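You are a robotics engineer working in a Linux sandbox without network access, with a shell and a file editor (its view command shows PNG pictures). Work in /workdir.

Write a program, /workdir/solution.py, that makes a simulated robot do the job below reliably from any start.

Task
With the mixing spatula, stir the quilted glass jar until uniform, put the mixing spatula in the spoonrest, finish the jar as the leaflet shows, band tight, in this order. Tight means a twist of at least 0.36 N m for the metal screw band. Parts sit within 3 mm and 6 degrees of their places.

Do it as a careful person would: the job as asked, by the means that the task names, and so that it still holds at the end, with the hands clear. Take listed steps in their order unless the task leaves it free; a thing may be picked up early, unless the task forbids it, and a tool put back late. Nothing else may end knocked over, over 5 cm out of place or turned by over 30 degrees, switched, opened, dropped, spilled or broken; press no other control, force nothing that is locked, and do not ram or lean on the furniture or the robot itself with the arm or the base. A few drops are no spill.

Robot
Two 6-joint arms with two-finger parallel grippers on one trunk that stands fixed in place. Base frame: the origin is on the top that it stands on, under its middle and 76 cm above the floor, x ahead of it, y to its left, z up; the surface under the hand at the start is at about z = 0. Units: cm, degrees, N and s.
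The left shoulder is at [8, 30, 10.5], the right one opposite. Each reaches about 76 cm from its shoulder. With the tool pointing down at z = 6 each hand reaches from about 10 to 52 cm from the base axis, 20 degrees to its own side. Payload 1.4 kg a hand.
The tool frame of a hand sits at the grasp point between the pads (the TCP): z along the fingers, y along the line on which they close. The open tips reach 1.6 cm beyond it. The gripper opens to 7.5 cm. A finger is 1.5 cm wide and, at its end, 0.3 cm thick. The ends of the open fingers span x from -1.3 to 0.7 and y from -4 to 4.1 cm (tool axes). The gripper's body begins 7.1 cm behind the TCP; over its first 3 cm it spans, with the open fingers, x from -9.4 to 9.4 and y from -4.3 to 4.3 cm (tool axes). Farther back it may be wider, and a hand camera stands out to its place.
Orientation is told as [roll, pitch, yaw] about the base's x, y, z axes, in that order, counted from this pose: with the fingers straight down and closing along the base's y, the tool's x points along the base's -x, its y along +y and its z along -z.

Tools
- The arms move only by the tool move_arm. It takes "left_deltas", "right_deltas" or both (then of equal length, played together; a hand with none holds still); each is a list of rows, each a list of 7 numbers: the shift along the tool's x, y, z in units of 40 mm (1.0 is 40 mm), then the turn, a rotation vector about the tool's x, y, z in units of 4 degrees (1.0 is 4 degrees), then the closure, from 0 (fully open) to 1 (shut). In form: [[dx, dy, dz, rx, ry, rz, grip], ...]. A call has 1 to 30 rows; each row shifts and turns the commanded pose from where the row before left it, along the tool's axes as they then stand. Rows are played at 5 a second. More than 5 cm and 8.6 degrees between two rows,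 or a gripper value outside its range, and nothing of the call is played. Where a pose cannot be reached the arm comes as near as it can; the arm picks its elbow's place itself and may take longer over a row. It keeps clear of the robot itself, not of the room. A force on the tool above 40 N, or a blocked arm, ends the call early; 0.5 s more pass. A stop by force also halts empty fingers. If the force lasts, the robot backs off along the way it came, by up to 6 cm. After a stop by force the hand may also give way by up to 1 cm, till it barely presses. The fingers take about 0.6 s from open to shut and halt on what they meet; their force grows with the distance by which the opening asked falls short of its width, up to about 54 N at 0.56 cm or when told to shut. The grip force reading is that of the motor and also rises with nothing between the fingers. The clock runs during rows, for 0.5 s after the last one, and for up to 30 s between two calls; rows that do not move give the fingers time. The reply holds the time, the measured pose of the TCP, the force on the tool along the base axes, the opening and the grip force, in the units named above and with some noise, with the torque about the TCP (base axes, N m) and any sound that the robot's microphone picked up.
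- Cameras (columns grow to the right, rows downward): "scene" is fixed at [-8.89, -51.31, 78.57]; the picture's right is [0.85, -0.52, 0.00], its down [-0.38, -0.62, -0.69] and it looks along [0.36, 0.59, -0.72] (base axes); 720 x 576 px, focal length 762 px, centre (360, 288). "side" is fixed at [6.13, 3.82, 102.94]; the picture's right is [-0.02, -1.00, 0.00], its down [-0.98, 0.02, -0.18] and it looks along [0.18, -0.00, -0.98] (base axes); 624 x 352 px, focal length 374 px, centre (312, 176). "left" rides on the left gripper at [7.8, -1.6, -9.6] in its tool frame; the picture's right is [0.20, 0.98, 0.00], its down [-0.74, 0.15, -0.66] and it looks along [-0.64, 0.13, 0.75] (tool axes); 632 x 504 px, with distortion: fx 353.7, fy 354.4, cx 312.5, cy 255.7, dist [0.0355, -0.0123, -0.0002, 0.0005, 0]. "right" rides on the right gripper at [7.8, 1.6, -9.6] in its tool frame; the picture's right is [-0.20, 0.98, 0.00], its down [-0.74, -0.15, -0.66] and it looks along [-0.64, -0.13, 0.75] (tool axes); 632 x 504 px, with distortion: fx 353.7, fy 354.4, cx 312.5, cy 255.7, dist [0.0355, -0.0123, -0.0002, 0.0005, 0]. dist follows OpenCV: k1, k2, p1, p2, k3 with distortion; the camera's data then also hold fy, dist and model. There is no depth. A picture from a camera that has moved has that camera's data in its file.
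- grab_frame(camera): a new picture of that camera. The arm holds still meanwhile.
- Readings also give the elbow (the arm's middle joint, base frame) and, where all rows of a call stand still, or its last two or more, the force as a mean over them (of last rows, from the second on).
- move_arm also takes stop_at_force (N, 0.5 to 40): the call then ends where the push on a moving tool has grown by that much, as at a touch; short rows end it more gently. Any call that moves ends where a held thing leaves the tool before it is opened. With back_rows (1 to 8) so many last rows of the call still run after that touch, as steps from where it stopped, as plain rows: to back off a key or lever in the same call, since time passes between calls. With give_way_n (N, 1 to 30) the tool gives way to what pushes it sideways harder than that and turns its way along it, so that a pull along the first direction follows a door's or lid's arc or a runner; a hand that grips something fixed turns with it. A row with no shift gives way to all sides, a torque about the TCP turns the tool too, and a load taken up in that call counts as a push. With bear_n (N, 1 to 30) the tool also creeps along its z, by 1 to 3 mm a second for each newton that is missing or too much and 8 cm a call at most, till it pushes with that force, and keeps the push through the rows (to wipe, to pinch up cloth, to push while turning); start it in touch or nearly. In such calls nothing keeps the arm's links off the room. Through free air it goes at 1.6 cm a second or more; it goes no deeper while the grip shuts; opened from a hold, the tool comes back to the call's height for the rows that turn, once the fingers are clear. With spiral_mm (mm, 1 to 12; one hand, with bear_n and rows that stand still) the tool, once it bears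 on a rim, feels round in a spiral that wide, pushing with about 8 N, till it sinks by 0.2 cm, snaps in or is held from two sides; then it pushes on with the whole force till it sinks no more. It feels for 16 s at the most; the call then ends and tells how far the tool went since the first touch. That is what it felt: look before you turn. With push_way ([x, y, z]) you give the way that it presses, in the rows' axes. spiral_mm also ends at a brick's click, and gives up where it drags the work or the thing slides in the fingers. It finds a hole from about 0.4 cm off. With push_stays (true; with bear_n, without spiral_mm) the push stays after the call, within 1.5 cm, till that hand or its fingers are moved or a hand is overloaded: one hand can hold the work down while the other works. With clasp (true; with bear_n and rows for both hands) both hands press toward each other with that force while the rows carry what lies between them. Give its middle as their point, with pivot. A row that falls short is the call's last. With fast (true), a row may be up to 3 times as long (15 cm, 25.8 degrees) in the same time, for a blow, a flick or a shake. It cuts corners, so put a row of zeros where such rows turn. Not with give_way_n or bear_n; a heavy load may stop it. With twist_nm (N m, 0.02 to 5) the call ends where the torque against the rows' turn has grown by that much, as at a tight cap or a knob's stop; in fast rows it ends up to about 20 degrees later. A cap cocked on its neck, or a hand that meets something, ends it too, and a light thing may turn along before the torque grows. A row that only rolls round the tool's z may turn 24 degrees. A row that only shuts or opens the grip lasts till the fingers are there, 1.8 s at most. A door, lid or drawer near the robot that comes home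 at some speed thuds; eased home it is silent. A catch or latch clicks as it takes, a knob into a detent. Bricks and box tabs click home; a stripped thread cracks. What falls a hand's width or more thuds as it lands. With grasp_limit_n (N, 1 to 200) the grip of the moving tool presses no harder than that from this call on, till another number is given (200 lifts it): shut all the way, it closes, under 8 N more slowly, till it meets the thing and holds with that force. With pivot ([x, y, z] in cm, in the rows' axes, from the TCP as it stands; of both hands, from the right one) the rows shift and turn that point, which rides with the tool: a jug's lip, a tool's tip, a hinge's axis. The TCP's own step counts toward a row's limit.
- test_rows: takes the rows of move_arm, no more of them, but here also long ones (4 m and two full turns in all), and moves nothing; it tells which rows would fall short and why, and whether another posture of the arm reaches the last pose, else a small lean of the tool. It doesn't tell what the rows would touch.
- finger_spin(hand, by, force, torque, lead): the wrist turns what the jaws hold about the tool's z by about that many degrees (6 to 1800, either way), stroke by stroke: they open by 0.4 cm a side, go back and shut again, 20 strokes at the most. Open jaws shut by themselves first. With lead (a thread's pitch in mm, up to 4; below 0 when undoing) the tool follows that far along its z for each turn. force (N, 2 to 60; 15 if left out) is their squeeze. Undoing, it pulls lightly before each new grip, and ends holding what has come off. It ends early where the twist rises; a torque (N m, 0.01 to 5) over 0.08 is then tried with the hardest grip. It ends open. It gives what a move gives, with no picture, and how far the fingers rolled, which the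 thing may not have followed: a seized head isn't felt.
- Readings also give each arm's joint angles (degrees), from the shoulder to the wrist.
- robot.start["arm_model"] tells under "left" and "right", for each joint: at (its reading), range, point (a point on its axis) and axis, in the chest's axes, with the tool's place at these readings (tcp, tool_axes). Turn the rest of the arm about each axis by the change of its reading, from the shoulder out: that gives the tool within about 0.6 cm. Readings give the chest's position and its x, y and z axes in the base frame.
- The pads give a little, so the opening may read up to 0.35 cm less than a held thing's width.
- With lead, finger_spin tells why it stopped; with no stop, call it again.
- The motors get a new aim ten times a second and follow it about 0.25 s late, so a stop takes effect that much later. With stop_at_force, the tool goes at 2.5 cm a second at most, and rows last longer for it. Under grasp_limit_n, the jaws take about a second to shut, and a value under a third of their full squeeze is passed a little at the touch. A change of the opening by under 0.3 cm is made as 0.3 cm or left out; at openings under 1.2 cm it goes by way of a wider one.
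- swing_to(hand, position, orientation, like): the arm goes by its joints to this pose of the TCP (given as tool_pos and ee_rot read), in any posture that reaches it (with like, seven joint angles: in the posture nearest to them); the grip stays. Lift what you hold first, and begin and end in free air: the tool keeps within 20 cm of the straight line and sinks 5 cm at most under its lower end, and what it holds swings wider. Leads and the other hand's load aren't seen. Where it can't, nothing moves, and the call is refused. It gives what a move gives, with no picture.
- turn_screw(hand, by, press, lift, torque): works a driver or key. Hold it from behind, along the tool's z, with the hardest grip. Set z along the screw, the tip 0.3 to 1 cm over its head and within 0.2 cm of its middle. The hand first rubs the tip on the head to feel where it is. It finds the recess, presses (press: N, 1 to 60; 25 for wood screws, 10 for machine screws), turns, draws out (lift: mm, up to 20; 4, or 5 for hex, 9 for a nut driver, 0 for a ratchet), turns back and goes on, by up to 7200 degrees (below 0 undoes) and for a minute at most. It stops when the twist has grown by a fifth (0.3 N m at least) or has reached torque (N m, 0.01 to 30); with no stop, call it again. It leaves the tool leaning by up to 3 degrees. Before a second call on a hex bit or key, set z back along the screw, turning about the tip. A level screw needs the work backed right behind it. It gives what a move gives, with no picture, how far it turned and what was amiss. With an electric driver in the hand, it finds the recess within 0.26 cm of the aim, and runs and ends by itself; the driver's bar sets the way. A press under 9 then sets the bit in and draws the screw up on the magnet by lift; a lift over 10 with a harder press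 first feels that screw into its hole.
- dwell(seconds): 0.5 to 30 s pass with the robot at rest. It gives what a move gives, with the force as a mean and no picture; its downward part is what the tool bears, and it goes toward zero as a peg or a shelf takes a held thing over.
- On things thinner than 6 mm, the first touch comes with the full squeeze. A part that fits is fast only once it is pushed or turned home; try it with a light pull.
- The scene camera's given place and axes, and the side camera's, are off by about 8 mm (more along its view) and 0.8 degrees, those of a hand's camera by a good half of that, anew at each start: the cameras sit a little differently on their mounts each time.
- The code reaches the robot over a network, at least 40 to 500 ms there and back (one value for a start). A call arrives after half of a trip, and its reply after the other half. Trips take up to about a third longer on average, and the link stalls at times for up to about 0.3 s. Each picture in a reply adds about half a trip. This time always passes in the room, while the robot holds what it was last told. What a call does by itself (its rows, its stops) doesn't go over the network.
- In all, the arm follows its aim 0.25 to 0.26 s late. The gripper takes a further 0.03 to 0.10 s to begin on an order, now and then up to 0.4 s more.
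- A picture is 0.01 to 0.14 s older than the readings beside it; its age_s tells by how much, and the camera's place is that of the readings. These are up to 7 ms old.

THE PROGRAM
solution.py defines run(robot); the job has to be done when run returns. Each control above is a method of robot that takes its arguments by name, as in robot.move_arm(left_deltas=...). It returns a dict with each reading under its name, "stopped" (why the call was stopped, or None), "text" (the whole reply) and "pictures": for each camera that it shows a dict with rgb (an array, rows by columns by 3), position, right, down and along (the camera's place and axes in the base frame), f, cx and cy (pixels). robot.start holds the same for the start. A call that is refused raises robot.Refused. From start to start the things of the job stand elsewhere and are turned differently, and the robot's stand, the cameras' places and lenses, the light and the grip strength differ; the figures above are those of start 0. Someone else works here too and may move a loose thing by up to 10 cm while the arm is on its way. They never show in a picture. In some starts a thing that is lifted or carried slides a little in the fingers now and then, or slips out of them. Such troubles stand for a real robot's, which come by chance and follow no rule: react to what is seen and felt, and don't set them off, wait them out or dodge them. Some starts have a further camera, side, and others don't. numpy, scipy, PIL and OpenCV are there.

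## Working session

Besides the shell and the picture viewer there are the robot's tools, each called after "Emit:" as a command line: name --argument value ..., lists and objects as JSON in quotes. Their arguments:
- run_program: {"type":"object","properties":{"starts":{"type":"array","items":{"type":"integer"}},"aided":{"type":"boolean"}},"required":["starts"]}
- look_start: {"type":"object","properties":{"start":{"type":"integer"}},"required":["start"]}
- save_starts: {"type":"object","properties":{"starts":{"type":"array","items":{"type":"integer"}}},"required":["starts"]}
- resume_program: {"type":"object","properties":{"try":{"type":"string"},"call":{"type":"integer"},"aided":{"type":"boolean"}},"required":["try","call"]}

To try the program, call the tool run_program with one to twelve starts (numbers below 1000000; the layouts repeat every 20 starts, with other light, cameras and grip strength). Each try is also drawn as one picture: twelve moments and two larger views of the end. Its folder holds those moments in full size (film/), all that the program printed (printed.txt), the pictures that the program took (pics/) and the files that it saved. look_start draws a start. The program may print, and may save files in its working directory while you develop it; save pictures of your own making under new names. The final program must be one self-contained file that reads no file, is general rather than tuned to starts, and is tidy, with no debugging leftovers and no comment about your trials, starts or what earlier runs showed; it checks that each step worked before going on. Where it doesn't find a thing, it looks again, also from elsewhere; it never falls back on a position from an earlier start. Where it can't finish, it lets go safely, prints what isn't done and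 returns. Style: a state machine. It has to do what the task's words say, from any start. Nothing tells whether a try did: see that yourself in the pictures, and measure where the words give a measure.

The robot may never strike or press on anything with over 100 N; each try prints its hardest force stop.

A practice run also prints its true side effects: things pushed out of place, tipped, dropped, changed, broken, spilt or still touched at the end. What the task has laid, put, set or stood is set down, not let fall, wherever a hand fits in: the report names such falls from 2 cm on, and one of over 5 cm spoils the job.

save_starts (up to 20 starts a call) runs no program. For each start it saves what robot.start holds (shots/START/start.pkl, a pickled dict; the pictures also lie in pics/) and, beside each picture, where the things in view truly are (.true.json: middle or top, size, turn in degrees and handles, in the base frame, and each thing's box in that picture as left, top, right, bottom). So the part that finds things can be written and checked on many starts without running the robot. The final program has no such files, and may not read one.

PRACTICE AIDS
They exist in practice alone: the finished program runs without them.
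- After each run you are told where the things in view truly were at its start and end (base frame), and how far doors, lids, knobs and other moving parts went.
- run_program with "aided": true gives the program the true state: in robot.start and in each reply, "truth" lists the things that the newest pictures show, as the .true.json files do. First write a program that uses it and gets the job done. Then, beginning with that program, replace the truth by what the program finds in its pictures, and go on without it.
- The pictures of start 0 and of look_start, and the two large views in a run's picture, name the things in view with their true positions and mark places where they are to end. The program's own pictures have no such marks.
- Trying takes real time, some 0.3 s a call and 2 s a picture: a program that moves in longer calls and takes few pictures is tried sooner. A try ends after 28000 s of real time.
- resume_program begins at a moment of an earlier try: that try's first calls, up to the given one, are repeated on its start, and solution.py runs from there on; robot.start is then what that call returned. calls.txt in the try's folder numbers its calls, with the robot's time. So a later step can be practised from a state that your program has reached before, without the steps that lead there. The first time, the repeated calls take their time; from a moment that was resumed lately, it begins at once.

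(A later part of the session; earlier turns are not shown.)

```bash
cd /workdir && ls && wc -l src/* && cat src/j_dress.py
```

```text
__pycache__
build.sh
design.py
dev.py
dry.py
dry2.py
ed.py
fit2.py
fitkin.py
hands.py
kin.py
lab.py
lab2.py
lablab.py
last.sh
lg.sh
meas.py
mix2.py
mixlab.py
mont.py
peel.py
pics
pl.sh
pour.py
pour2.py
pour3.py
runs
sfm.py
shots
solution.py
src
start0
stirlab.py
t.py
t_calib.py
tfind.py
tips.py
tmp
truth.py
wrap.py
  105 src/a_geom.py
  417 src/b_arm.py
  107 src/c_calib.py
  275 src/d_vision.py
  175 src/e_things.py
  166 src/f_bench.py
  102 src/g_take.py
  202 src/h_stir.py
  149 src/i_close.py
  204 src/j_dress.py
   70 src/k_machine.py
 1972 total
# ---------------------------------------------------------------- the label

PINCH = -0.8                         # a label peels more easily from one side of its middle
FOLD = -0.8 * X                      # where it bends, in its own frame
CREASE = TIP + 0.3 * Z               # and in the tool's


def label_grip(frame, tip, pitch, roll=0.0, width=0.0):
    """The pose of a hand that closes on a label's faces, its lower fingertip at tip."""
    rotation = turn(roll * X) @ turn(pitch * Y) @ hand_turn(5, 90) @ turn(90 * Z)
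    return frame @ tips_at(tip, rotation) @ pose(Y * width / 2)


def measure_label(bench, views, least):
    """See how the label stands in the hand: peeling leaves a crease that may spring back."""
    arm = bench.left
    crease = arm.pose @ bench.crease
    bent = [crease @ pose(0, turn(-bend * Y)) @ pose(-FOLD) for bend in range(-40, 51, 15)]
    fits = [fit_edges(Label.front, guess, views, (0.25, 0.2, 0.2, 4, 7, 0)) for guess in bent]
    label, share = max(fits, key=lambda fit: fit[1])
    arm.held, arm.hold = Label if share > least else None, inverse(arm.pose) @ label
    require(arm.held, "the label is not in the hand")


def hold_board(bench):
    """Press the board down with the right hand's fingertips, inside the collar."""
    arm = bench.right
    tool = tips_at(bench.places[Collar][:3, 3] + (0, 1.4, 2.2), hand_turn(100, 38))
    arm.preset(0)
    arm.travel(arm.posture(shifted(tool, (0, -3, 4))))
    arm.move(tool, speed=5)
    arm.dip(2.7)
    arm.press(27)


def peel(bench, label):
    """Lift the pinched edge and rock it till the glue lets go; tells whether it did."""
    arm = bench.left
    for height, roll in ((1.1, -12), (1.4, 6), (1.7, -16), (1.7, 8), (1.9, -24)):
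        arm.move(label_grip(label, (height / 3 - 1.2, PINCH, height), 50, roll), speed=2, still=1)
        bench.rig.feel()
        if arm.force[2] > -2.5:
            return True
    return False


def take_label(bench, thing):
    """Pinch the label's free edge and peel it off its block."""
    left, right = bench.arms
    if left.held is Label:
        return
    bench.place(Collar)
    label = bench.places[Label] = pose(bench.place(Label)[:3, 3], bench.place(Board)[:3, :3])
    left.preset(3)
    left.travel(left.posture(label_grip(label, (-4, 0, 2.5), 50, width=3), SIDEWAYS))
    hold_board(bench)
    label = bench.measure(Label, [left.look()])
    under = [(-3.2, 1), (-3.2, -1.05), (-1.55, -1.05), (-1.2, 0.25)]
    left.move(*[label_grip(label, (x, PINCH, z), 50, width=3) for x, z in under], speed=3, still=1)
    left.one_sided((2.5, 2, 1.5, 1, 0.5, 0, 0, 0), -1)
    aside = apply(inverse(label) @ left.pose, TIP)[1]
    if not peel(bench, label):
        left.move(label_grip(label, (-1.2, PINCH, 0.4), 50), speed=2)
        left.open(1.5)
        left.move(label_grip(label, (-3.5, PINCH, -0.5), 50, width=1.5), speed=3)
        raise StepFailed("the label does not come off its block")
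    left.move(label_grip(label, (-1, PINCH, 3), 50), label_grip(label, (-1, PINCH, 9), 42))
    right.press(0)
    right.shift(4 * Z)
    bench.origins[Label] = label
    bench.crease = inverse(left.pose) @ pose(apply(left.pose, CREASE), label[:3, :3]) @ pose(-aside * Y)
    measure_label(bench, [left.look()], 0.62)


def aim_label(bench):
    """Bring the label's crease exactly over its place, watched by both cameras.

    Its far edge may rest and slide on the lid meanwhile: only its face sticks.
    """
    def look():
        measure_label(bench, bench.both_views()[1], 0.5)
        return level(bench.places[Jar][:3, 3] + Label.seat * Z), apply(arm.hold, FOLD)

    def hovering(pitch):
        tool = label_grip(top, FOLD + 1.8 * Z, pitch)
        return shifted(tool, (apply(top, FOLD) - apply(tool, crease)) * (1, 1, 0))

    arm = bench.left
    bench.watch()
    bench.measure_jar([bench.right.look()])
    top = level(bench.places[Jar][:3, 3] + Label.seat * Z)
    arm.travel(arm.posture(label_grip(top, (-1, PINCH, 4.5), 55), arm.goal), still=2)
    top, crease = look()
    arm.move(hovering(45), hovering(78), speed=3, still=1)
    for count in range(1, 5):
        top, crease = look()
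        error = (apply(top, FOLD) - apply(arm.pose, crease)) * (1, 1, 0)
        if np.linalg.norm(error) < 0.04 * count:
            break
        arm.settle(shifted(arm.pose, error), crease, 0.04)
    return top


def stick_label(bench, thing):
    """Set the label's far edge on the lid, lay the rest down and press it on."""
    arm, top = bench.left, aim_label(bench)
    arm.dip(apply(arm.pose, CREASE)[2] - top[2, 3] - 0.2)
    x, y, _ = apply(inverse(top) @ arm.pose, CREASE)
    arm.held = None
    arm.move(label_grip(top, (x, y, 0.1), 94), speed=3, still=1)
    arm.dip(0.3)
    arm.press(9)
    arm.one_sided((0.4, 0.8, 0.8, 1.2, 1.6, 1.6, 1.6), 1)
    let_go(arm, 1.6, 1.5)


def smooth_label(bench, thing):
    """Dab the label down, and see that it lies in the middle of the lid."""
    arm, jar = bench.left, bench.place(Jar)
    top = level(jar[:3, 3] + Label.seat * Z)
    arm.preset(0)
    for x, y in ((0.8, -0.8), (0.8, 0.8), (-1.5, 0.7), (-1.5, -0.7)):
        arm.move(label_grip(top, (x, y, 1.2), 80), label_grip(top, (x, y, 0.3), 80), speed=4)
        arm.dip(0.6)
        arm.press(6)
        let_go(arm, 0, 1.5)
    bench.park(arm)
    view = bench.right.look()
    band = bench.measure_jar([view])
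    bench.places[Label] = shifted(band, (Label.seat - Band.seat) * Z)
    label = bench.measure(Label, [view], 0.3, height_doubt=0.05)
    if apart(label, band) > 0.35:
        bench.flaws.append("centre the label, which sticks off the middle")


# ---------------------------------------------------------------- collar, scoop and vial

def fit_collar(bench, thing):
    """Put the collar over the band, its ears to the left and the right."""
    arm = bench.left
    bench.watch()
    band = come_to_jar(bench, 0, -4.5 * Y, (0.3, 0.3, 0.2, 4, 1, 5))
    depth = hook(arm, level(band[:3, 3] + Band.size[2] * Z, 90), 3.7, 12, -90)
    require(depth > 0.45, "the collar did not go over the band")
    bench.crown, bench.places[Jar] = Collar, level(bench.places[Jar][:3, 3])
    let_go(arm, Collar.room, 2.5)


def seat_collar(bench, thing):
    """Press the collar home with the open fingers."""
    arm, jar = bench.left, bench.place(Jar)
    tool = tips_at(jar[:3, 3] + (Collar.seat + 1.8) * Z, hand_turn(-80, 13))
    arm.preset(6.6)
    arm.travel(arm.posture(shifted(tool, 1.5 * Z)))
    collar = bench.measure_jar([arm.look()])
    arm.move(tips_at(collar[:3, 3] + 1.8 * Z, tool[:3, :3]), speed=4)
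    arm.dip(0.6)
    arm.press(22)
    let_go(arm, 6.6, 2.5)
    collar = bench.measure_jar([arm.look()])
    require(abs(yaw_of(collar)) < 6, "the collar is askew")


def find_stem(thing, guess, views):
    """Fit the held scoop or vial; its warm colour tells its stem from like edges behind it."""
    def fit(depth):
        frame, share = fit_edges(STEM + thing.edges[:3], shifted(guess, depth * sight), views,
                                 (0.15, 0.15, 0.15, 1.5, 3, 0))
        stem = apply(frame, [np.linspace(0.4 * Z, 3 * Z, 12)])
        red, _, blue = np.log([sample(view.rgb, view.project(stem))[0] + 25.0 for view in views]).T
        return frame, share + 0.3 * (degree(red - blue, 0.4).mean(0).min() - 0.8)

    sight = unit(guess[:3, 3] - views[0].camera[:3, 3])
    return max(map(fit, (-0.9, -0.45, 0, 0.45)), key=lambda found: found[1])


def stand_in_ear(bench, thing):
    """Stand the scoop or the vial in its ear of the collar, watched by both cameras."""
    def aim():
        collar, views = bench.both_views()
        bench.note_hold(arm, *find_stem(thing, arm.pose @ first_hold, views))
        return collar @ pose(ear)

    arm, ear = bench.left, np.array([0, thing.ear, Collar.size[2]])
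    first_hold = arm.hold
    bench.watch()
    hole = shifted(bench.place(Jar), Collar.seat * Z) @ pose(ear)
    arm.travel(arm.posture(shifted(hole @ inverse(arm.hold), 1.2 * Z)), still=2)
    for _ in range(3):
        hole = aim()
        if apart(hole, arm.pose @ arm.hold) < 0.09 and tilt_of(arm.pose @ arm.hold) < 3:
            break
        tool = shifted(hole @ inverse(arm.hold), 0.5 * Z)
        arm.move(tool, speed=2)
        arm.settle(tool, arm.hold[:3, 3])
    arm.dip((arm.pose @ arm.hold)[2, 3] - hole[2, 3] + 0.7, arm.hold[:3, 3])
    require((arm.pose @ arm.hold)[2, 3] < hole[2, 3] - 0.35, f"the {thing.name} missed its hole")
    arm.move(shifted(hole @ inverse(arm.hold), (0.2 - thing.stem) * Z), speed=2, still=1)
    let_go(arm, thing.room, 4.5)
    view = arm.look()
    bench.places[thing] = seat = bench.measure_jar([view]) @ pose(ear - thing.stem * Z)
    require(gap(bench.measure(thing, [view], 0.2), seat)[0] < 0.6, f"the {thing.name} is not home")
```

```bash
cd /workdir && cat wrap.py && cat tmp/drop.py && cat tmp/full.py && cat build.sh
```

```text
"""instrumented run of the state machine"""
from meas import *
import copy
KEY={'jar':'quilted','lid':'flat metal','band':'screw band','label':'scrub label','collar':'collar','scoop':'scoop','vial':'vial','spatula':'spatula','spoonrest':'spoonrest','board':'board'}
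def short(n): return next((k for k,v in KEY.items() if v in n),n)
def go(robot,resume=None,until=None,scene=True,skip=(),edit=None):
    if resume:
        d=load(resume,robot);bench=d['bench'];R=bench.rig.robot;state=d['state']
    else: R=Proxy(robot);bench=Bench(R);state=ORDER[0]
    was={};fits=[];views={};cnt=[0]
    def moved(name=None,kw=None,rep=None):
        for n,t in R.truth.items():
            if n=='lid' or any(a.held and KEY[a.held.name] in n for a in bench.arms): continue
            c=np.array(t.get('centre',t.get('top')));now=(c,t.get('tilt',0),t.get('yaw',0))
            if n in was and np.linalg.norm(c-was[n][0])<.25 and abs(now[1]-was[n][1])<3 and abs(wrap(now[2]-was[n][2]))<(999 if 'band' in n else 2 if 'quilted' in n else 4): continue
            if n in was: log('      ~',R.n,short(n),c,'y%d t%d'%(now[2],now[1]))
            was[n]=now
    moved();R.hook=moved
    look=Arm.look
    def look2(a):
        v=look(a);v.n=R.n;v.side=a.side;views[v.n]=v;return v
    Arm.look=look2
    fe=core.fit_edges;lc=core.locate
    def fe2(edges,guess,vs,spread,*a,fe=fe,**k):
        F,q=fe(edges,guess,vs,spread,*a,**k);fr=sys._getframe(1)
        if fr.f_code.co_name=='locate': return F,q
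        th=fr.f_locals.get('thing') or getattr(fr.f_locals.get('arm'),'held',None)
        name=th.name if th else '?';t=R.T(KEY.get(name,'?'));c=t.get('centre',t.get('top'))
        fits.append(dict(name=name,by=fr.f_code.co_name,edges=edges,guess=guess,F=F,q=q,spread=spread,views=[v.n for v in vs],truth=t))
        if fr.f_code.co_name!='find': log('   fit',len(fits)-1,name,fr.f_code.co_name[7:],[v.side[0]+str(v.n) for v in vs],F[:3,3],'y%.0f t%.0f q%.2f'%(yaw_of(F),tilt_of(F),q),'d%.2f'%gap(F,guess)[0],'T',c,t.get('tilt') or '')
        return F,q
    import functools;core.fit_edges=fe2;core.locate=functools.partial(fe2,fe=lc)
    fd=Survey.find
    def fd2(s,th,*a,**k):
        F=fd(s,th,*a,**k);t=R.T(KEY.get(th.name,'?'));log('   find',th.name,None if F is None else '%s %d'%(F[:3,3],yaw_of(F)),'T',t.get('centre',t.get('top')),t['yaw']);return F
    Survey.find=fd2
    def traced(owner,name,fmt):
        f=getattr(owner,name)
        def g(*a,**k):
            r=f(*a,**k);log('  ',name,R.n,fmt(a,r));return r
        setattr(owner,name,g)
    traced(Arm,'shut',lambda a,r:'%s %s'%(a[0].opening,a[0].force.round(1)))
    traced(Arm,'one_sided',lambda a,r:a[0].opening)
    traced(Arm,'land',lambda a,r:apply(a[0].pose,TIP)-apply(a[1],TIP))
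    traced(Rig,'feel',lambda a,r:(a[0].left.force,a[0].right.force))
    traced(core,'hook',lambda a,r:round(r,2));traced(core,'twist_band',lambda a,r:'%.2f %s jar %s band %s'%(a[0].twist,r-a[1],R.T('quilted')['yaw'],R.T('screw band')['yaw']))
    traced(core,'brown_share',lambda a,r:(round(r,3),R.T('quilted')['centre'],R.T('quilted')['yaw'],time.strftime('%T')));traced(core,'standing_spatula',lambda a,r:(None if r is None else (r[:3,3],r[:3,0]),R.T('spatula')))
    class End(Exception): pass
    def wrapstep(name,f):
        def g(b,th):
            if name==until: raise End
            cnt[0]+=1;rig=b.rig;rig.robot=None;pickle.dump(dict(rig=rig,bench=b,n=R.n,truth=R.truth,state=name),open('c%d.pkl'%R.n,'wb'));rig.robot=R
            log('==',name,'call',R.n,'t',R.t,time.strftime('%T'))
            if name in skip: return
            try: return f(b,th)
            except StepFailed as e: log('!!',name,R.n,e);print('!',name,R.n,end='');raise
            finally:
                if scene and name!=ORDER[0] and not name.startswith('take'): R.grab_frame(camera='scene')
        return g
    for k,v in list(STATES.items()): STATES[k]=(wrapstep(k,v[0]),)+v[1:]
    try:
        if edit: state=edit(bench) or state
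        core.finish(bench,core.work(bench,state))
    except End: print('until',R.n)
    finally:
        log('end call',R.n,'t',R.t,time.strftime('%T'),'support',[a.support for a in bench.arms])
        out={}
        for n,v in views.items(): w=copy.copy(v);w.rgb=w.grey=None;out[n]=w
        pickle.dump(dict(fits=fits,views=out),open('fits.pkl','wb'))
def fits_of(run):
    d=pickle.load(open(f'/workdir/runs/{run}/fits.pkl','rb'))
    files={s:sorted(f for f in glob.glob(f'/workdir/runs/{run}/pics/*_{s}.png') if not os.path.basename(f).startswith('000_')) for s in('left','right')}
    for s in files:
        for v,f in zip([v for n,v in sorted(d['views'].items()) if v.side==s],files[s]): v.file=f
    class V(dict):
        def __getitem__(s,n):
            v=dict.__getitem__(s,n)
            if v.rgb is None: v.rgb=cv2.imread(v.file)[:,:,::-1].copy();v.grey=cv2.cvtColor(v.rgb,cv2.COLOR_RGB2GRAY)
            return v
    return d['fits'],V(d['views'])

def show(run,ks,size=330,cols=4):
    fits,V=fits_of(run);ims=[]
    for k in ks:
        f=fits[k];ims+=[overlay(V[n],f['edges'],f['F'],size) for n in f['views'][:2]]
    montage(ims,cols,size)
import sys; sys.path.insert(0,'/workdir')
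from wrap import *
DROPS={1:[(0,0,6,0),(0,2.2,0,0),(1.2,-2,2,0)],2:[(0,-2.2,5,0),(1.5,0,4,0),(0,1,9,0)],3:[(-1.4,1,5,0),(0,0,0,1),(0,-1,9,0)],4:[(0,2,6,0),(1,1,0,-1),(-1,-1,3,0)]}
def dropper(todo):
    fold=core.fold
    def f(arm):
        fold(arm)
        if not todo: return
        a,b,h,nudge=todo.pop(0);F=arm.target@arm.hold
        arm.shift(h*Z,speed=10);arm.shift(a*F[:3,1]+b*F[:3,2],speed=10);arm.open(3)
        arm.move(arm.target@pose((0,4.0*nudge,-1*abs(nudge))),arm.target@pose((0,4.0*nudge,-4)));arm.shut()
        raise StepFailed('dropped on purpose')
    core.fold=f
def run(robot):
    P=np.array(robot.start['pictures']['scene']['position'])
    s=next((s for s in DROPS if np.abs(np.array(pickle.load(open(f'/workdir/shots/{s}/start.pkl','rb'))['pictures']['scene']['position'])-P).max()<.02),None)
    if s:
        core.PLUNGES=3;core.EVEN=(2,);core.TRIES=7;dropper(list(DROPS[s]));go(robot,until='take the lid')
    else: go(robot)
import sys; sys.path.insert(0,'/workdir')
from wrap import *
def run(robot):
    core.PLUNGES=2;core.EVEN=(2,)
    go(robot)
#!/bin/bash
python - <<'P'
import glob
s='\n\n\n'.join(open(f).read().strip('\n') for f in sorted(glob.glob('/workdir/src/*.py')))+'\n'
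compile(s,'s','exec');open('/workdir/solution.py','w').write(s);print(s.count('\n'),'lines')
P
```

```bash
cd /workdir && cat src/a_geom.py src/d_vision.py
```

```text
"""Stir a sugar scrub, then close and dress its jar as the leaflet shows.

Units are cm, degrees, N and N m. A pose is a 4 x 4 matrix in the base frame.
"""
import itertools

import cv2
import numpy as np
from scipy import ndimage
from scipy.optimize import least_squares
from scipy.spatial.transform import Rotation

X, Y, Z = np.eye(3)
DOWN = np.diag([-1.0, 1.0, -1.0])


class StepFailed(Exception):
    """A step did not work; the state machine may try it again."""


def require(condition, complaint):
    if not condition:
        raise StepFailed(complaint)


# ---------------------------------------------------------------- geometry

def unit(v):
    v = np.asarray(v, float)
    return v / np.maximum(np.linalg.norm(v, axis=-1, keepdims=True), 1e-12)


def turn(vector):
    """Rotation matrix of a rotation vector."""
    return cv2.Rodrigues(np.radians(np.asarray(vector, float)))[0]


def turn_vector(matrix):
    return Rotation.from_matrix(matrix[:3, :3]).as_rotvec(degrees=True)


def pose(position=(0, 0, 0), rotation=np.eye(3)):
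    result = np.eye(4)
    result[:3, :3], result[:3, 3] = rotation, position
    return result


def inverse(frame):
    return pose(-frame[:3, :3].T @ frame[:3, 3], frame[:3, :3].T)


def apply(frame, points):
    return np.asarray(points, float) @ frame[:3, :3].T + frame[:3, 3]


def shifted(frame, shift):
    return pose(frame[:3, 3] + shift, frame[:3, :3])


def level(position, yaw=0.0):
    """Pose of a thing that stands upright."""
    return pose(position, turn(yaw * Z))


def hand_turn(yaw, lean=0.0):
    """Tool rotation: fingers down, leant forward by lean, then turned by yaw."""
    return turn(yaw * Z) @ turn(-lean * Y) @ DOWN


def heading(v):
    return np.degrees(np.arctan2(v[1], v[0]))


def direction(yaw):
    return turn(yaw * Z) @ X


def wrap(angle):
    return (angle + 180) % 360 - 180


def tilt_of(frame):
    return np.degrees(np.arccos(np.clip(frame[2, 2], -1, 1)))


def yaw_of(frame):
    return heading(frame[:3, 0])


def apart(a, b):
    """Level distance between two poses."""
    return np.linalg.norm(a[:2, 3] - b[:2, 3])


def gap(a, b):
    """Distance and angle between two poses."""
    return (np.linalg.norm(a[:3, 3] - b[:3, 3]),
            np.linalg.norm(turn_vector(a[:3, :3].T @ b[:3, :3])))


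def blend(a, b, share):
    twist = turn_vector(a[:3, :3].T @ b[:3, :3])
    return pose(a[:3, 3] + share * (b[:3, 3] - a[:3, 3]), a[:3, :3] @ turn(share * twist))


# ---------------------------------------------------------------- measuring by edges

def clear_mask(view):
    """The part of a hand camera's picture that its own hand leaves free."""
    mask = np.zeros(view.grey.shape, np.uint8)
    mask[2:420, 2:-2] = 1
    for side in (-1, 1):
        corners = (FINGER + Y * view.opening / 2) * (1, side, 1)
        hull = cv2.convexHull(view.project(apply(view.tool, corners)).round().astype(np.int32))
        cv2.fillPoly(mask, [hull], 0)
        cv2.polylines(mask, [hull], True, 0, 7)
    return mask


def sample(image, pixels, method=cv2.INTER_LINEAR):
    return cv2.remap(image, pixels.astype(np.float32), None, method)


class Circle:
    """A level circular edge, or the outline of a ring that is rounded with radius tube.

    arc limits it to a range of angles from the viewer's side.
    """

    def __init__(self, radius, z, y=0.0, arc=(0, 180), tube=0.0):
        self.radius, self.centre, self.arc, self.tube = radius, np.array([0, y, z]), arc, tube

    def seen_from(self, eye):
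        angles = np.linspace(-180, 180, int(14 + 18 * self.radius), endpoint=False)
        angles = angles[(np.abs(angles) >= self.arc[0]) & (np.abs(angles) <= self.arc[1])]
        angles = np.radians(angles + heading(eye - self.centre))
        outward = np.c_[np.cos(angles), np.sin(angles), 0 * angles]
        points, tangents = self.centre + self.radius * outward, np.cross(Z, outward)
        return points + self.tube * unit(np.cross(tangents, eye - points)), tangents


class Flanks:
    """The two sides of an upright cylinder or cone, from one (radius, z) to another."""

    def __init__(self, low, high, y=0.0):
        self.low, self.high, self.foot = np.array(low), np.array(high), Y * y

    def seen_from(self, eye):
        eye = eye - self.foot
        slope = (self.high - self.low)[0] / (self.high - self.low)[1]
        radii, heights = np.linspace(self.low, self.high, int(3 + 4 * (self.high - self.low)[1])).T
        cosine = (radii + slope * (eye[2] - heights)) / np.hypot(*eye[:2])
        angles = np.arccos(np.clip(cosine, -1, 1))
        angles = np.r_[angles, -angles] + np.radians(heading(eye))
        outward = np.c_[np.cos(angles), np.sin(angles), 0 * angles]
        points = self.foot + outward * np.tile(radii, 2)[:, None] + np.outer(np.tile(heights, 2), Z)
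        return points, unit(Z + slope * outward)


class Outline:
    """A chain of straight edges."""

    def __init__(self, corners):
        points, tangents = [], []
        for a, b in zip(np.array(corners, float), np.array(corners[1:], float)):
            count = int(3 * np.linalg.norm(b - a)) + 2
            points += list(np.linspace(a, b, 2 * count + 1)[1::2])
            tangents += [unit(b - a)] * count
        self.points, self.tangents = np.array(points), np.array(tangents)

    def seen_from(self, eye):
        return self.points, self.tangents


def edge_strips(edges, frame, view, offsets):
    """Edge strength across each visible edge point, and how a change of pose moves the point."""
    eye = apply(inverse(frame), view.camera[:3, 3])
    points, tangents = (np.vstack(part) for part in zip(*(edge.seen_from(eye) for edge in edges)))
    pixels = view.project(apply(frame, points))
    along = unit(view.project(apply(frame, points + 0.01 * tangents)) - pixels)
    across = along[:, ::-1] * (1, -1)
    motions = [np.broadcast_to(axis, points.shape) for axis in (X, Y, Z)]
    motions += [np.radians(np.cross(axis, points)) for axis in (X, Y, Z)]
    slopes = np.array([((view.project(apply(frame, points + 0.01 * motion)) - pixels) * across).sum(1)
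                       for motion in motions]).T / 0.01
    grid = pixels[:, None] + across[:, None] * offsets[:, None]
    image = cv2.GaussianBlur(np.log(view.rgb + np.float32(25)), (0, 0), 0.7)
    colours = np.mean([sample(image, grid + k * along[:, None]) for k in (-1.5, 0, 1.5)], 0)
    change = ndimage.gaussian_filter1d(colours, 1, axis=1, order=1) / (offsets[1] - offsets[0])
    lightness = change.mean(2, keepdims=True)
    strength = np.sqrt(lightness[..., 0] ** 2 + 4 * ((change - lightness) ** 2).sum(2))
    clear = sample(clear_mask(view), grid, cv2.INTER_NEAREST)
    visible = clear[:, len(offsets) // 2] > 0
    return (strength * clear)[visible], slopes[visible]


def fit_edges(edges, guess, views, spread, seed=0):
    """The pose near guess at which a thing's edges lie on those in the pictures.

    spread is the doubt about its shifts and turns in its own axes. Also gives
    the share of its visible edge that was found.
    """
    spread, offsets = np.array(spread, float), np.arange(-40, 40.1, 0.5)
    random = np.random.default_rng(seed)
    frame, moved, share = guess, np.zeros(6), 0.0
    for width in (1.0, 0.2, 0.0):
        strips = [edge_strips(edges, frame, view, offsets) for view in views]
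        strength, slopes = (np.vstack(part) for part in zip(*strips))
        if len(slopes) < 12:
            return guess, 0.0
        slopes = slopes * spread
        before, here, after = strength[:, :-2], strength[:, 1:-1], strength[:, 2:]
        peaks = (here > before) * (here >= after) * here ** 2 / (here ** 2 + 0.025 ** 2)
        places = offsets[1:-1] + 0.25 * (after - before) / np.maximum(2 * here - before - after, 1e-9)
        places = np.where(peaks > 0, places, 1e3)
        step = best_alignment(peaks, slopes, moved, width, random) if width else np.zeros(6)
        rows = np.arange(len(slopes))
        for tolerance in (2, 1.5, 1, 1, 0.8, 0.8):
            votes = peaks * np.exp(-0.5 * ((places - (slopes @ step)[:, None]) / tolerance) ** 2)
            nearest, weight = places[rows, votes.argmax(1)], votes.max(1)
            step = np.linalg.solve(slopes.T * weight @ slopes + 2 * np.eye(6),
                                   slopes.T @ (weight * nearest) - 2 * moved)
        frame = frame @ pose((step * spread)[:3], turn((step * spread)[3:]))
        moved, share = moved + step, weight.mean()
    return frame, share


def locate(edges, guess, views, spread):
    """The best of some fits, each with a wider search than the one before."""
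    frame, share = fit_edges(edges, guess, views, spread)
    for seed, wider in enumerate((1.5, 2.2), 1):
        if share < 0.7:
            other = fit_edges(edges, guess, views, np.multiply(spread, (wider, wider, 1, 1, 1, 1)), seed)
            if other[1] > share + 0.04:
                frame, share = other
    return frame, share


def best_alignment(peaks, slopes, moved, width, random):
    """Random search, from coarse to fine, for the step that puts most points on edges."""
    rows = np.unique(np.linspace(0, len(slopes) - 1, 260).astype(int))
    steps = width * random.normal(size=(4000, 6))
    scale = 1 / np.maximum(np.sqrt((slopes ** 2).mean(0)), 1e-6)
    for blur in (2.5, 1.8, 1.3, 1.0, 0.8):
        kernel = -0.5 * (np.arange(-12, 13) / 2 / blur) ** 2
        field = np.exp(ndimage.grey_dilation(np.log(peaks[rows] + 1e-6), structure=kernel[None]))
        columns = (2 * steps @ slopes[rows].T + field.shape[1] / 2).astype(int)
        scores = field[np.arange(len(rows)), columns.clip(0, field.shape[1] - 1)].mean(1)
        scores -= 0.003 * ((steps + moved) ** 2).sum(1)
        best = steps[np.argsort(-scores)[:60]]
        noise = random.normal(size=(1500, 6)) * np.minimum(0.7 * blur * scale, 0.4)
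        steps = np.vstack([best, np.repeat(best, 25, 0) + noise])
    return best[0]


# ---------------------------------------------------------------- finding things

PLAN_SCALE = 5                                       # pixels to the cm
PLAN = np.stack(np.meshgrid(np.arange(-4, 58, 1 / PLAN_SCALE), np.arange(-38, 46, 1 / PLAN_SCALE),
                            [0.0], indexing="ij"), -1)[:, :, 0]


class Plan:
    """All views laid onto one level plane, where only what lies at that height is sharp."""

    def __init__(self, views, z):
        points = PLAN + z * Z
        total = np.zeros(PLAN.shape[:2] + (6,), np.float32)
        for view in views:
            pixels = view.project(points)
            image = cv2.GaussianBlur(np.log(view.rgb + np.float32(25)), (0, 0), 1)
            mask = clear_mask(view)
            colour = sample(image - np.median(image[::4, ::4][mask[::4, ::4] > 0], 0), pixels)
            way = view.camera[:3, 3] - points
            weight = cv2.erode(sample(mask, pixels, cv2.INTER_NEAREST), np.ones((3, 3), np.uint8))
            weight = weight * np.clip(30 * way[..., 2] / (way ** 2).sum(2) - 0.15, 0, 1)
            gx, gy = (cv2.Sobel(colour, cv2.CV_32F, *order) / 8 for order in ((0, 1), (1, 0)))
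            power = (gx * gx + gy * gy).mean(2) + 0.05 ** 2
            layers = np.dstack([colour, (gx * gx - gy * gy).mean(2) / power,
                                (2 * gx * gy).mean(2) / power, np.ones_like(power)])
            total += weight[..., None] * layers
        layers = total / (total[..., 5:] + 0.3)
        red, green, blue, self.straight, self.slanted, _ = layers.transpose(2, 0, 1)
        self.light, self.warm = (red + green + blue) / 3, red - blue
        self.green = green - np.maximum(red, blue)
        self.yellow = np.minimum(red, green) - blue
        self.purple = np.minimum(red, blue) - green + (blue - red) / 4

    def ring(self, radius):
        """How well each point is the centre of a circular edge."""
        x, y = stamp_axes(radius + 1)
        weight = np.exp(-0.5 * ((np.hypot(x, y) - radius) / 0.12) ** 2)
        weight /= weight.sum() * (x * x + y * y + 1e-9)
        return np.maximum(0, stamped(self.straight, weight * (x * x - y * y))
                          + stamped(self.slanted, weight * 2 * x * y))


def stamp_axes(reach, yaw=0.0):
    steps = np.arange(-int(reach * PLAN_SCALE), int(reach * PLAN_SCALE) + 1) / PLAN_SCALE
    x, y = np.meshgrid(steps, steps, indexing="ij")
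    c, s, _ = direction(yaw)
    return c * x + s * y, c * y - s * x


def stamped(layer, stamp):
    return cv2.filter2D(np.float32(layer), -1, np.float32(stamp), borderType=cv2.BORDER_CONSTANT)


def around(layer, inner, outer):
    """Mean of a layer between two distances from each point."""
    distance = np.hypot(*stamp_axes(outer))
    inside = (distance >= inner) & (distance <= outer)
    return stamped(layer, inside / inside.sum())


def patch(layer, yaw, xs, ys):
    """Mean of a layer over a turned rectangle that goes with each point."""
    x, y = stamp_axes(np.hypot(np.abs(xs).max(), np.abs(ys).max()), yaw)
    inside = (x >= xs[0]) & (x <= xs[1]) & (y >= ys[0]) & (y <= ys[1])
    return stamped(layer, inside / inside.sum())


def degree(layer, full):
    return np.clip(layer / full, 0, 1)


class Survey:
    """Views of the table from many sides, in which things can be found."""

    def __init__(self, views):
        self.views, self.plans = views, {}

    def plan(self, z):
        z = round(2 * z) / 2
        if z not in self.plans:
            self.plans[z] = Plan(self.views, z)
        return self.plans[z]

    def views_of(self, point, count=8):
        """The nearest views that show a point."""
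        def distance(view):
            clear = sample(clear_mask(view), view.project([[point]]), cv2.INTER_NEAREST).item()
            return np.linalg.norm(view.camera[:3, 3] - point) + 100 * (1 - clear)

        return sorted(self.views, key=distance)[:count]

    def find(self, thing, seated=False):
        """The likeliest pose of a thing, loose or seated on the jar, or None."""
        guesses = []
        for z, yaw in [(thing.seat, 0)] if seated else itertools.product(thing.heights, thing.yaws):
            plan = self.plan(z + thing.top)
            likeness = plan.ring(thing.rim) / 0.35 if seated else thing.looks(plan, yaw)
            likeness = likeness * (PLAN[..., 0] < 51)
            place = PLAN.reshape(-1, 3)[likeness.argmax()] + z * Z
            guesses.append((likeness.max(), level(place, yaw)))
        found, best = None, 0.12
        for likeness, guess in sorted(guesses, key=lambda guess: -guess[0])[:3]:
            views = self.views_of(guess[:3, 3] + thing.top * Z)
            spread = (0.35, 0.35, 0.25, 0, 0, 4 * (len(thing.yaws) > 1))
            frame, share = fit_edges(thing.edges, guess, views, spread)
            if likeness * share > best:
                found, best = frame, likeness * share
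        return found

    def covered(self):
        """Points of the table that no view shows bare."""
        seen, bare = np.zeros((2,) + PLAN.shape[:2], int)
        for view in self.views:
            pixels = view.project(PLAN)
            clear = sample(clear_mask(view), pixels, cv2.INTER_NEAREST) > 0
            colour = sample(cv2.GaussianBlur(np.log(view.rgb + np.float32(25)), (0, 0), 1), pixels)
            colour -= np.median(colour[clear & (PLAN[..., 0] < 40)], 0)
            light = colour.mean(2)
            even = ndimage.morphological_gradient(light, 5) < 0.1
            seen += clear
            bare += clear & even & (np.abs(light) < 0.35) & (colour.std(2) < 0.03)
        cover = ndimage.binary_opening((seen > 0) & (bare == 0), np.ones((7, 7)))
        return PLAN[::PLAN_SCALE, ::PLAN_SCALE][cover[::PLAN_SCALE, ::PLAN_SCALE]]
```

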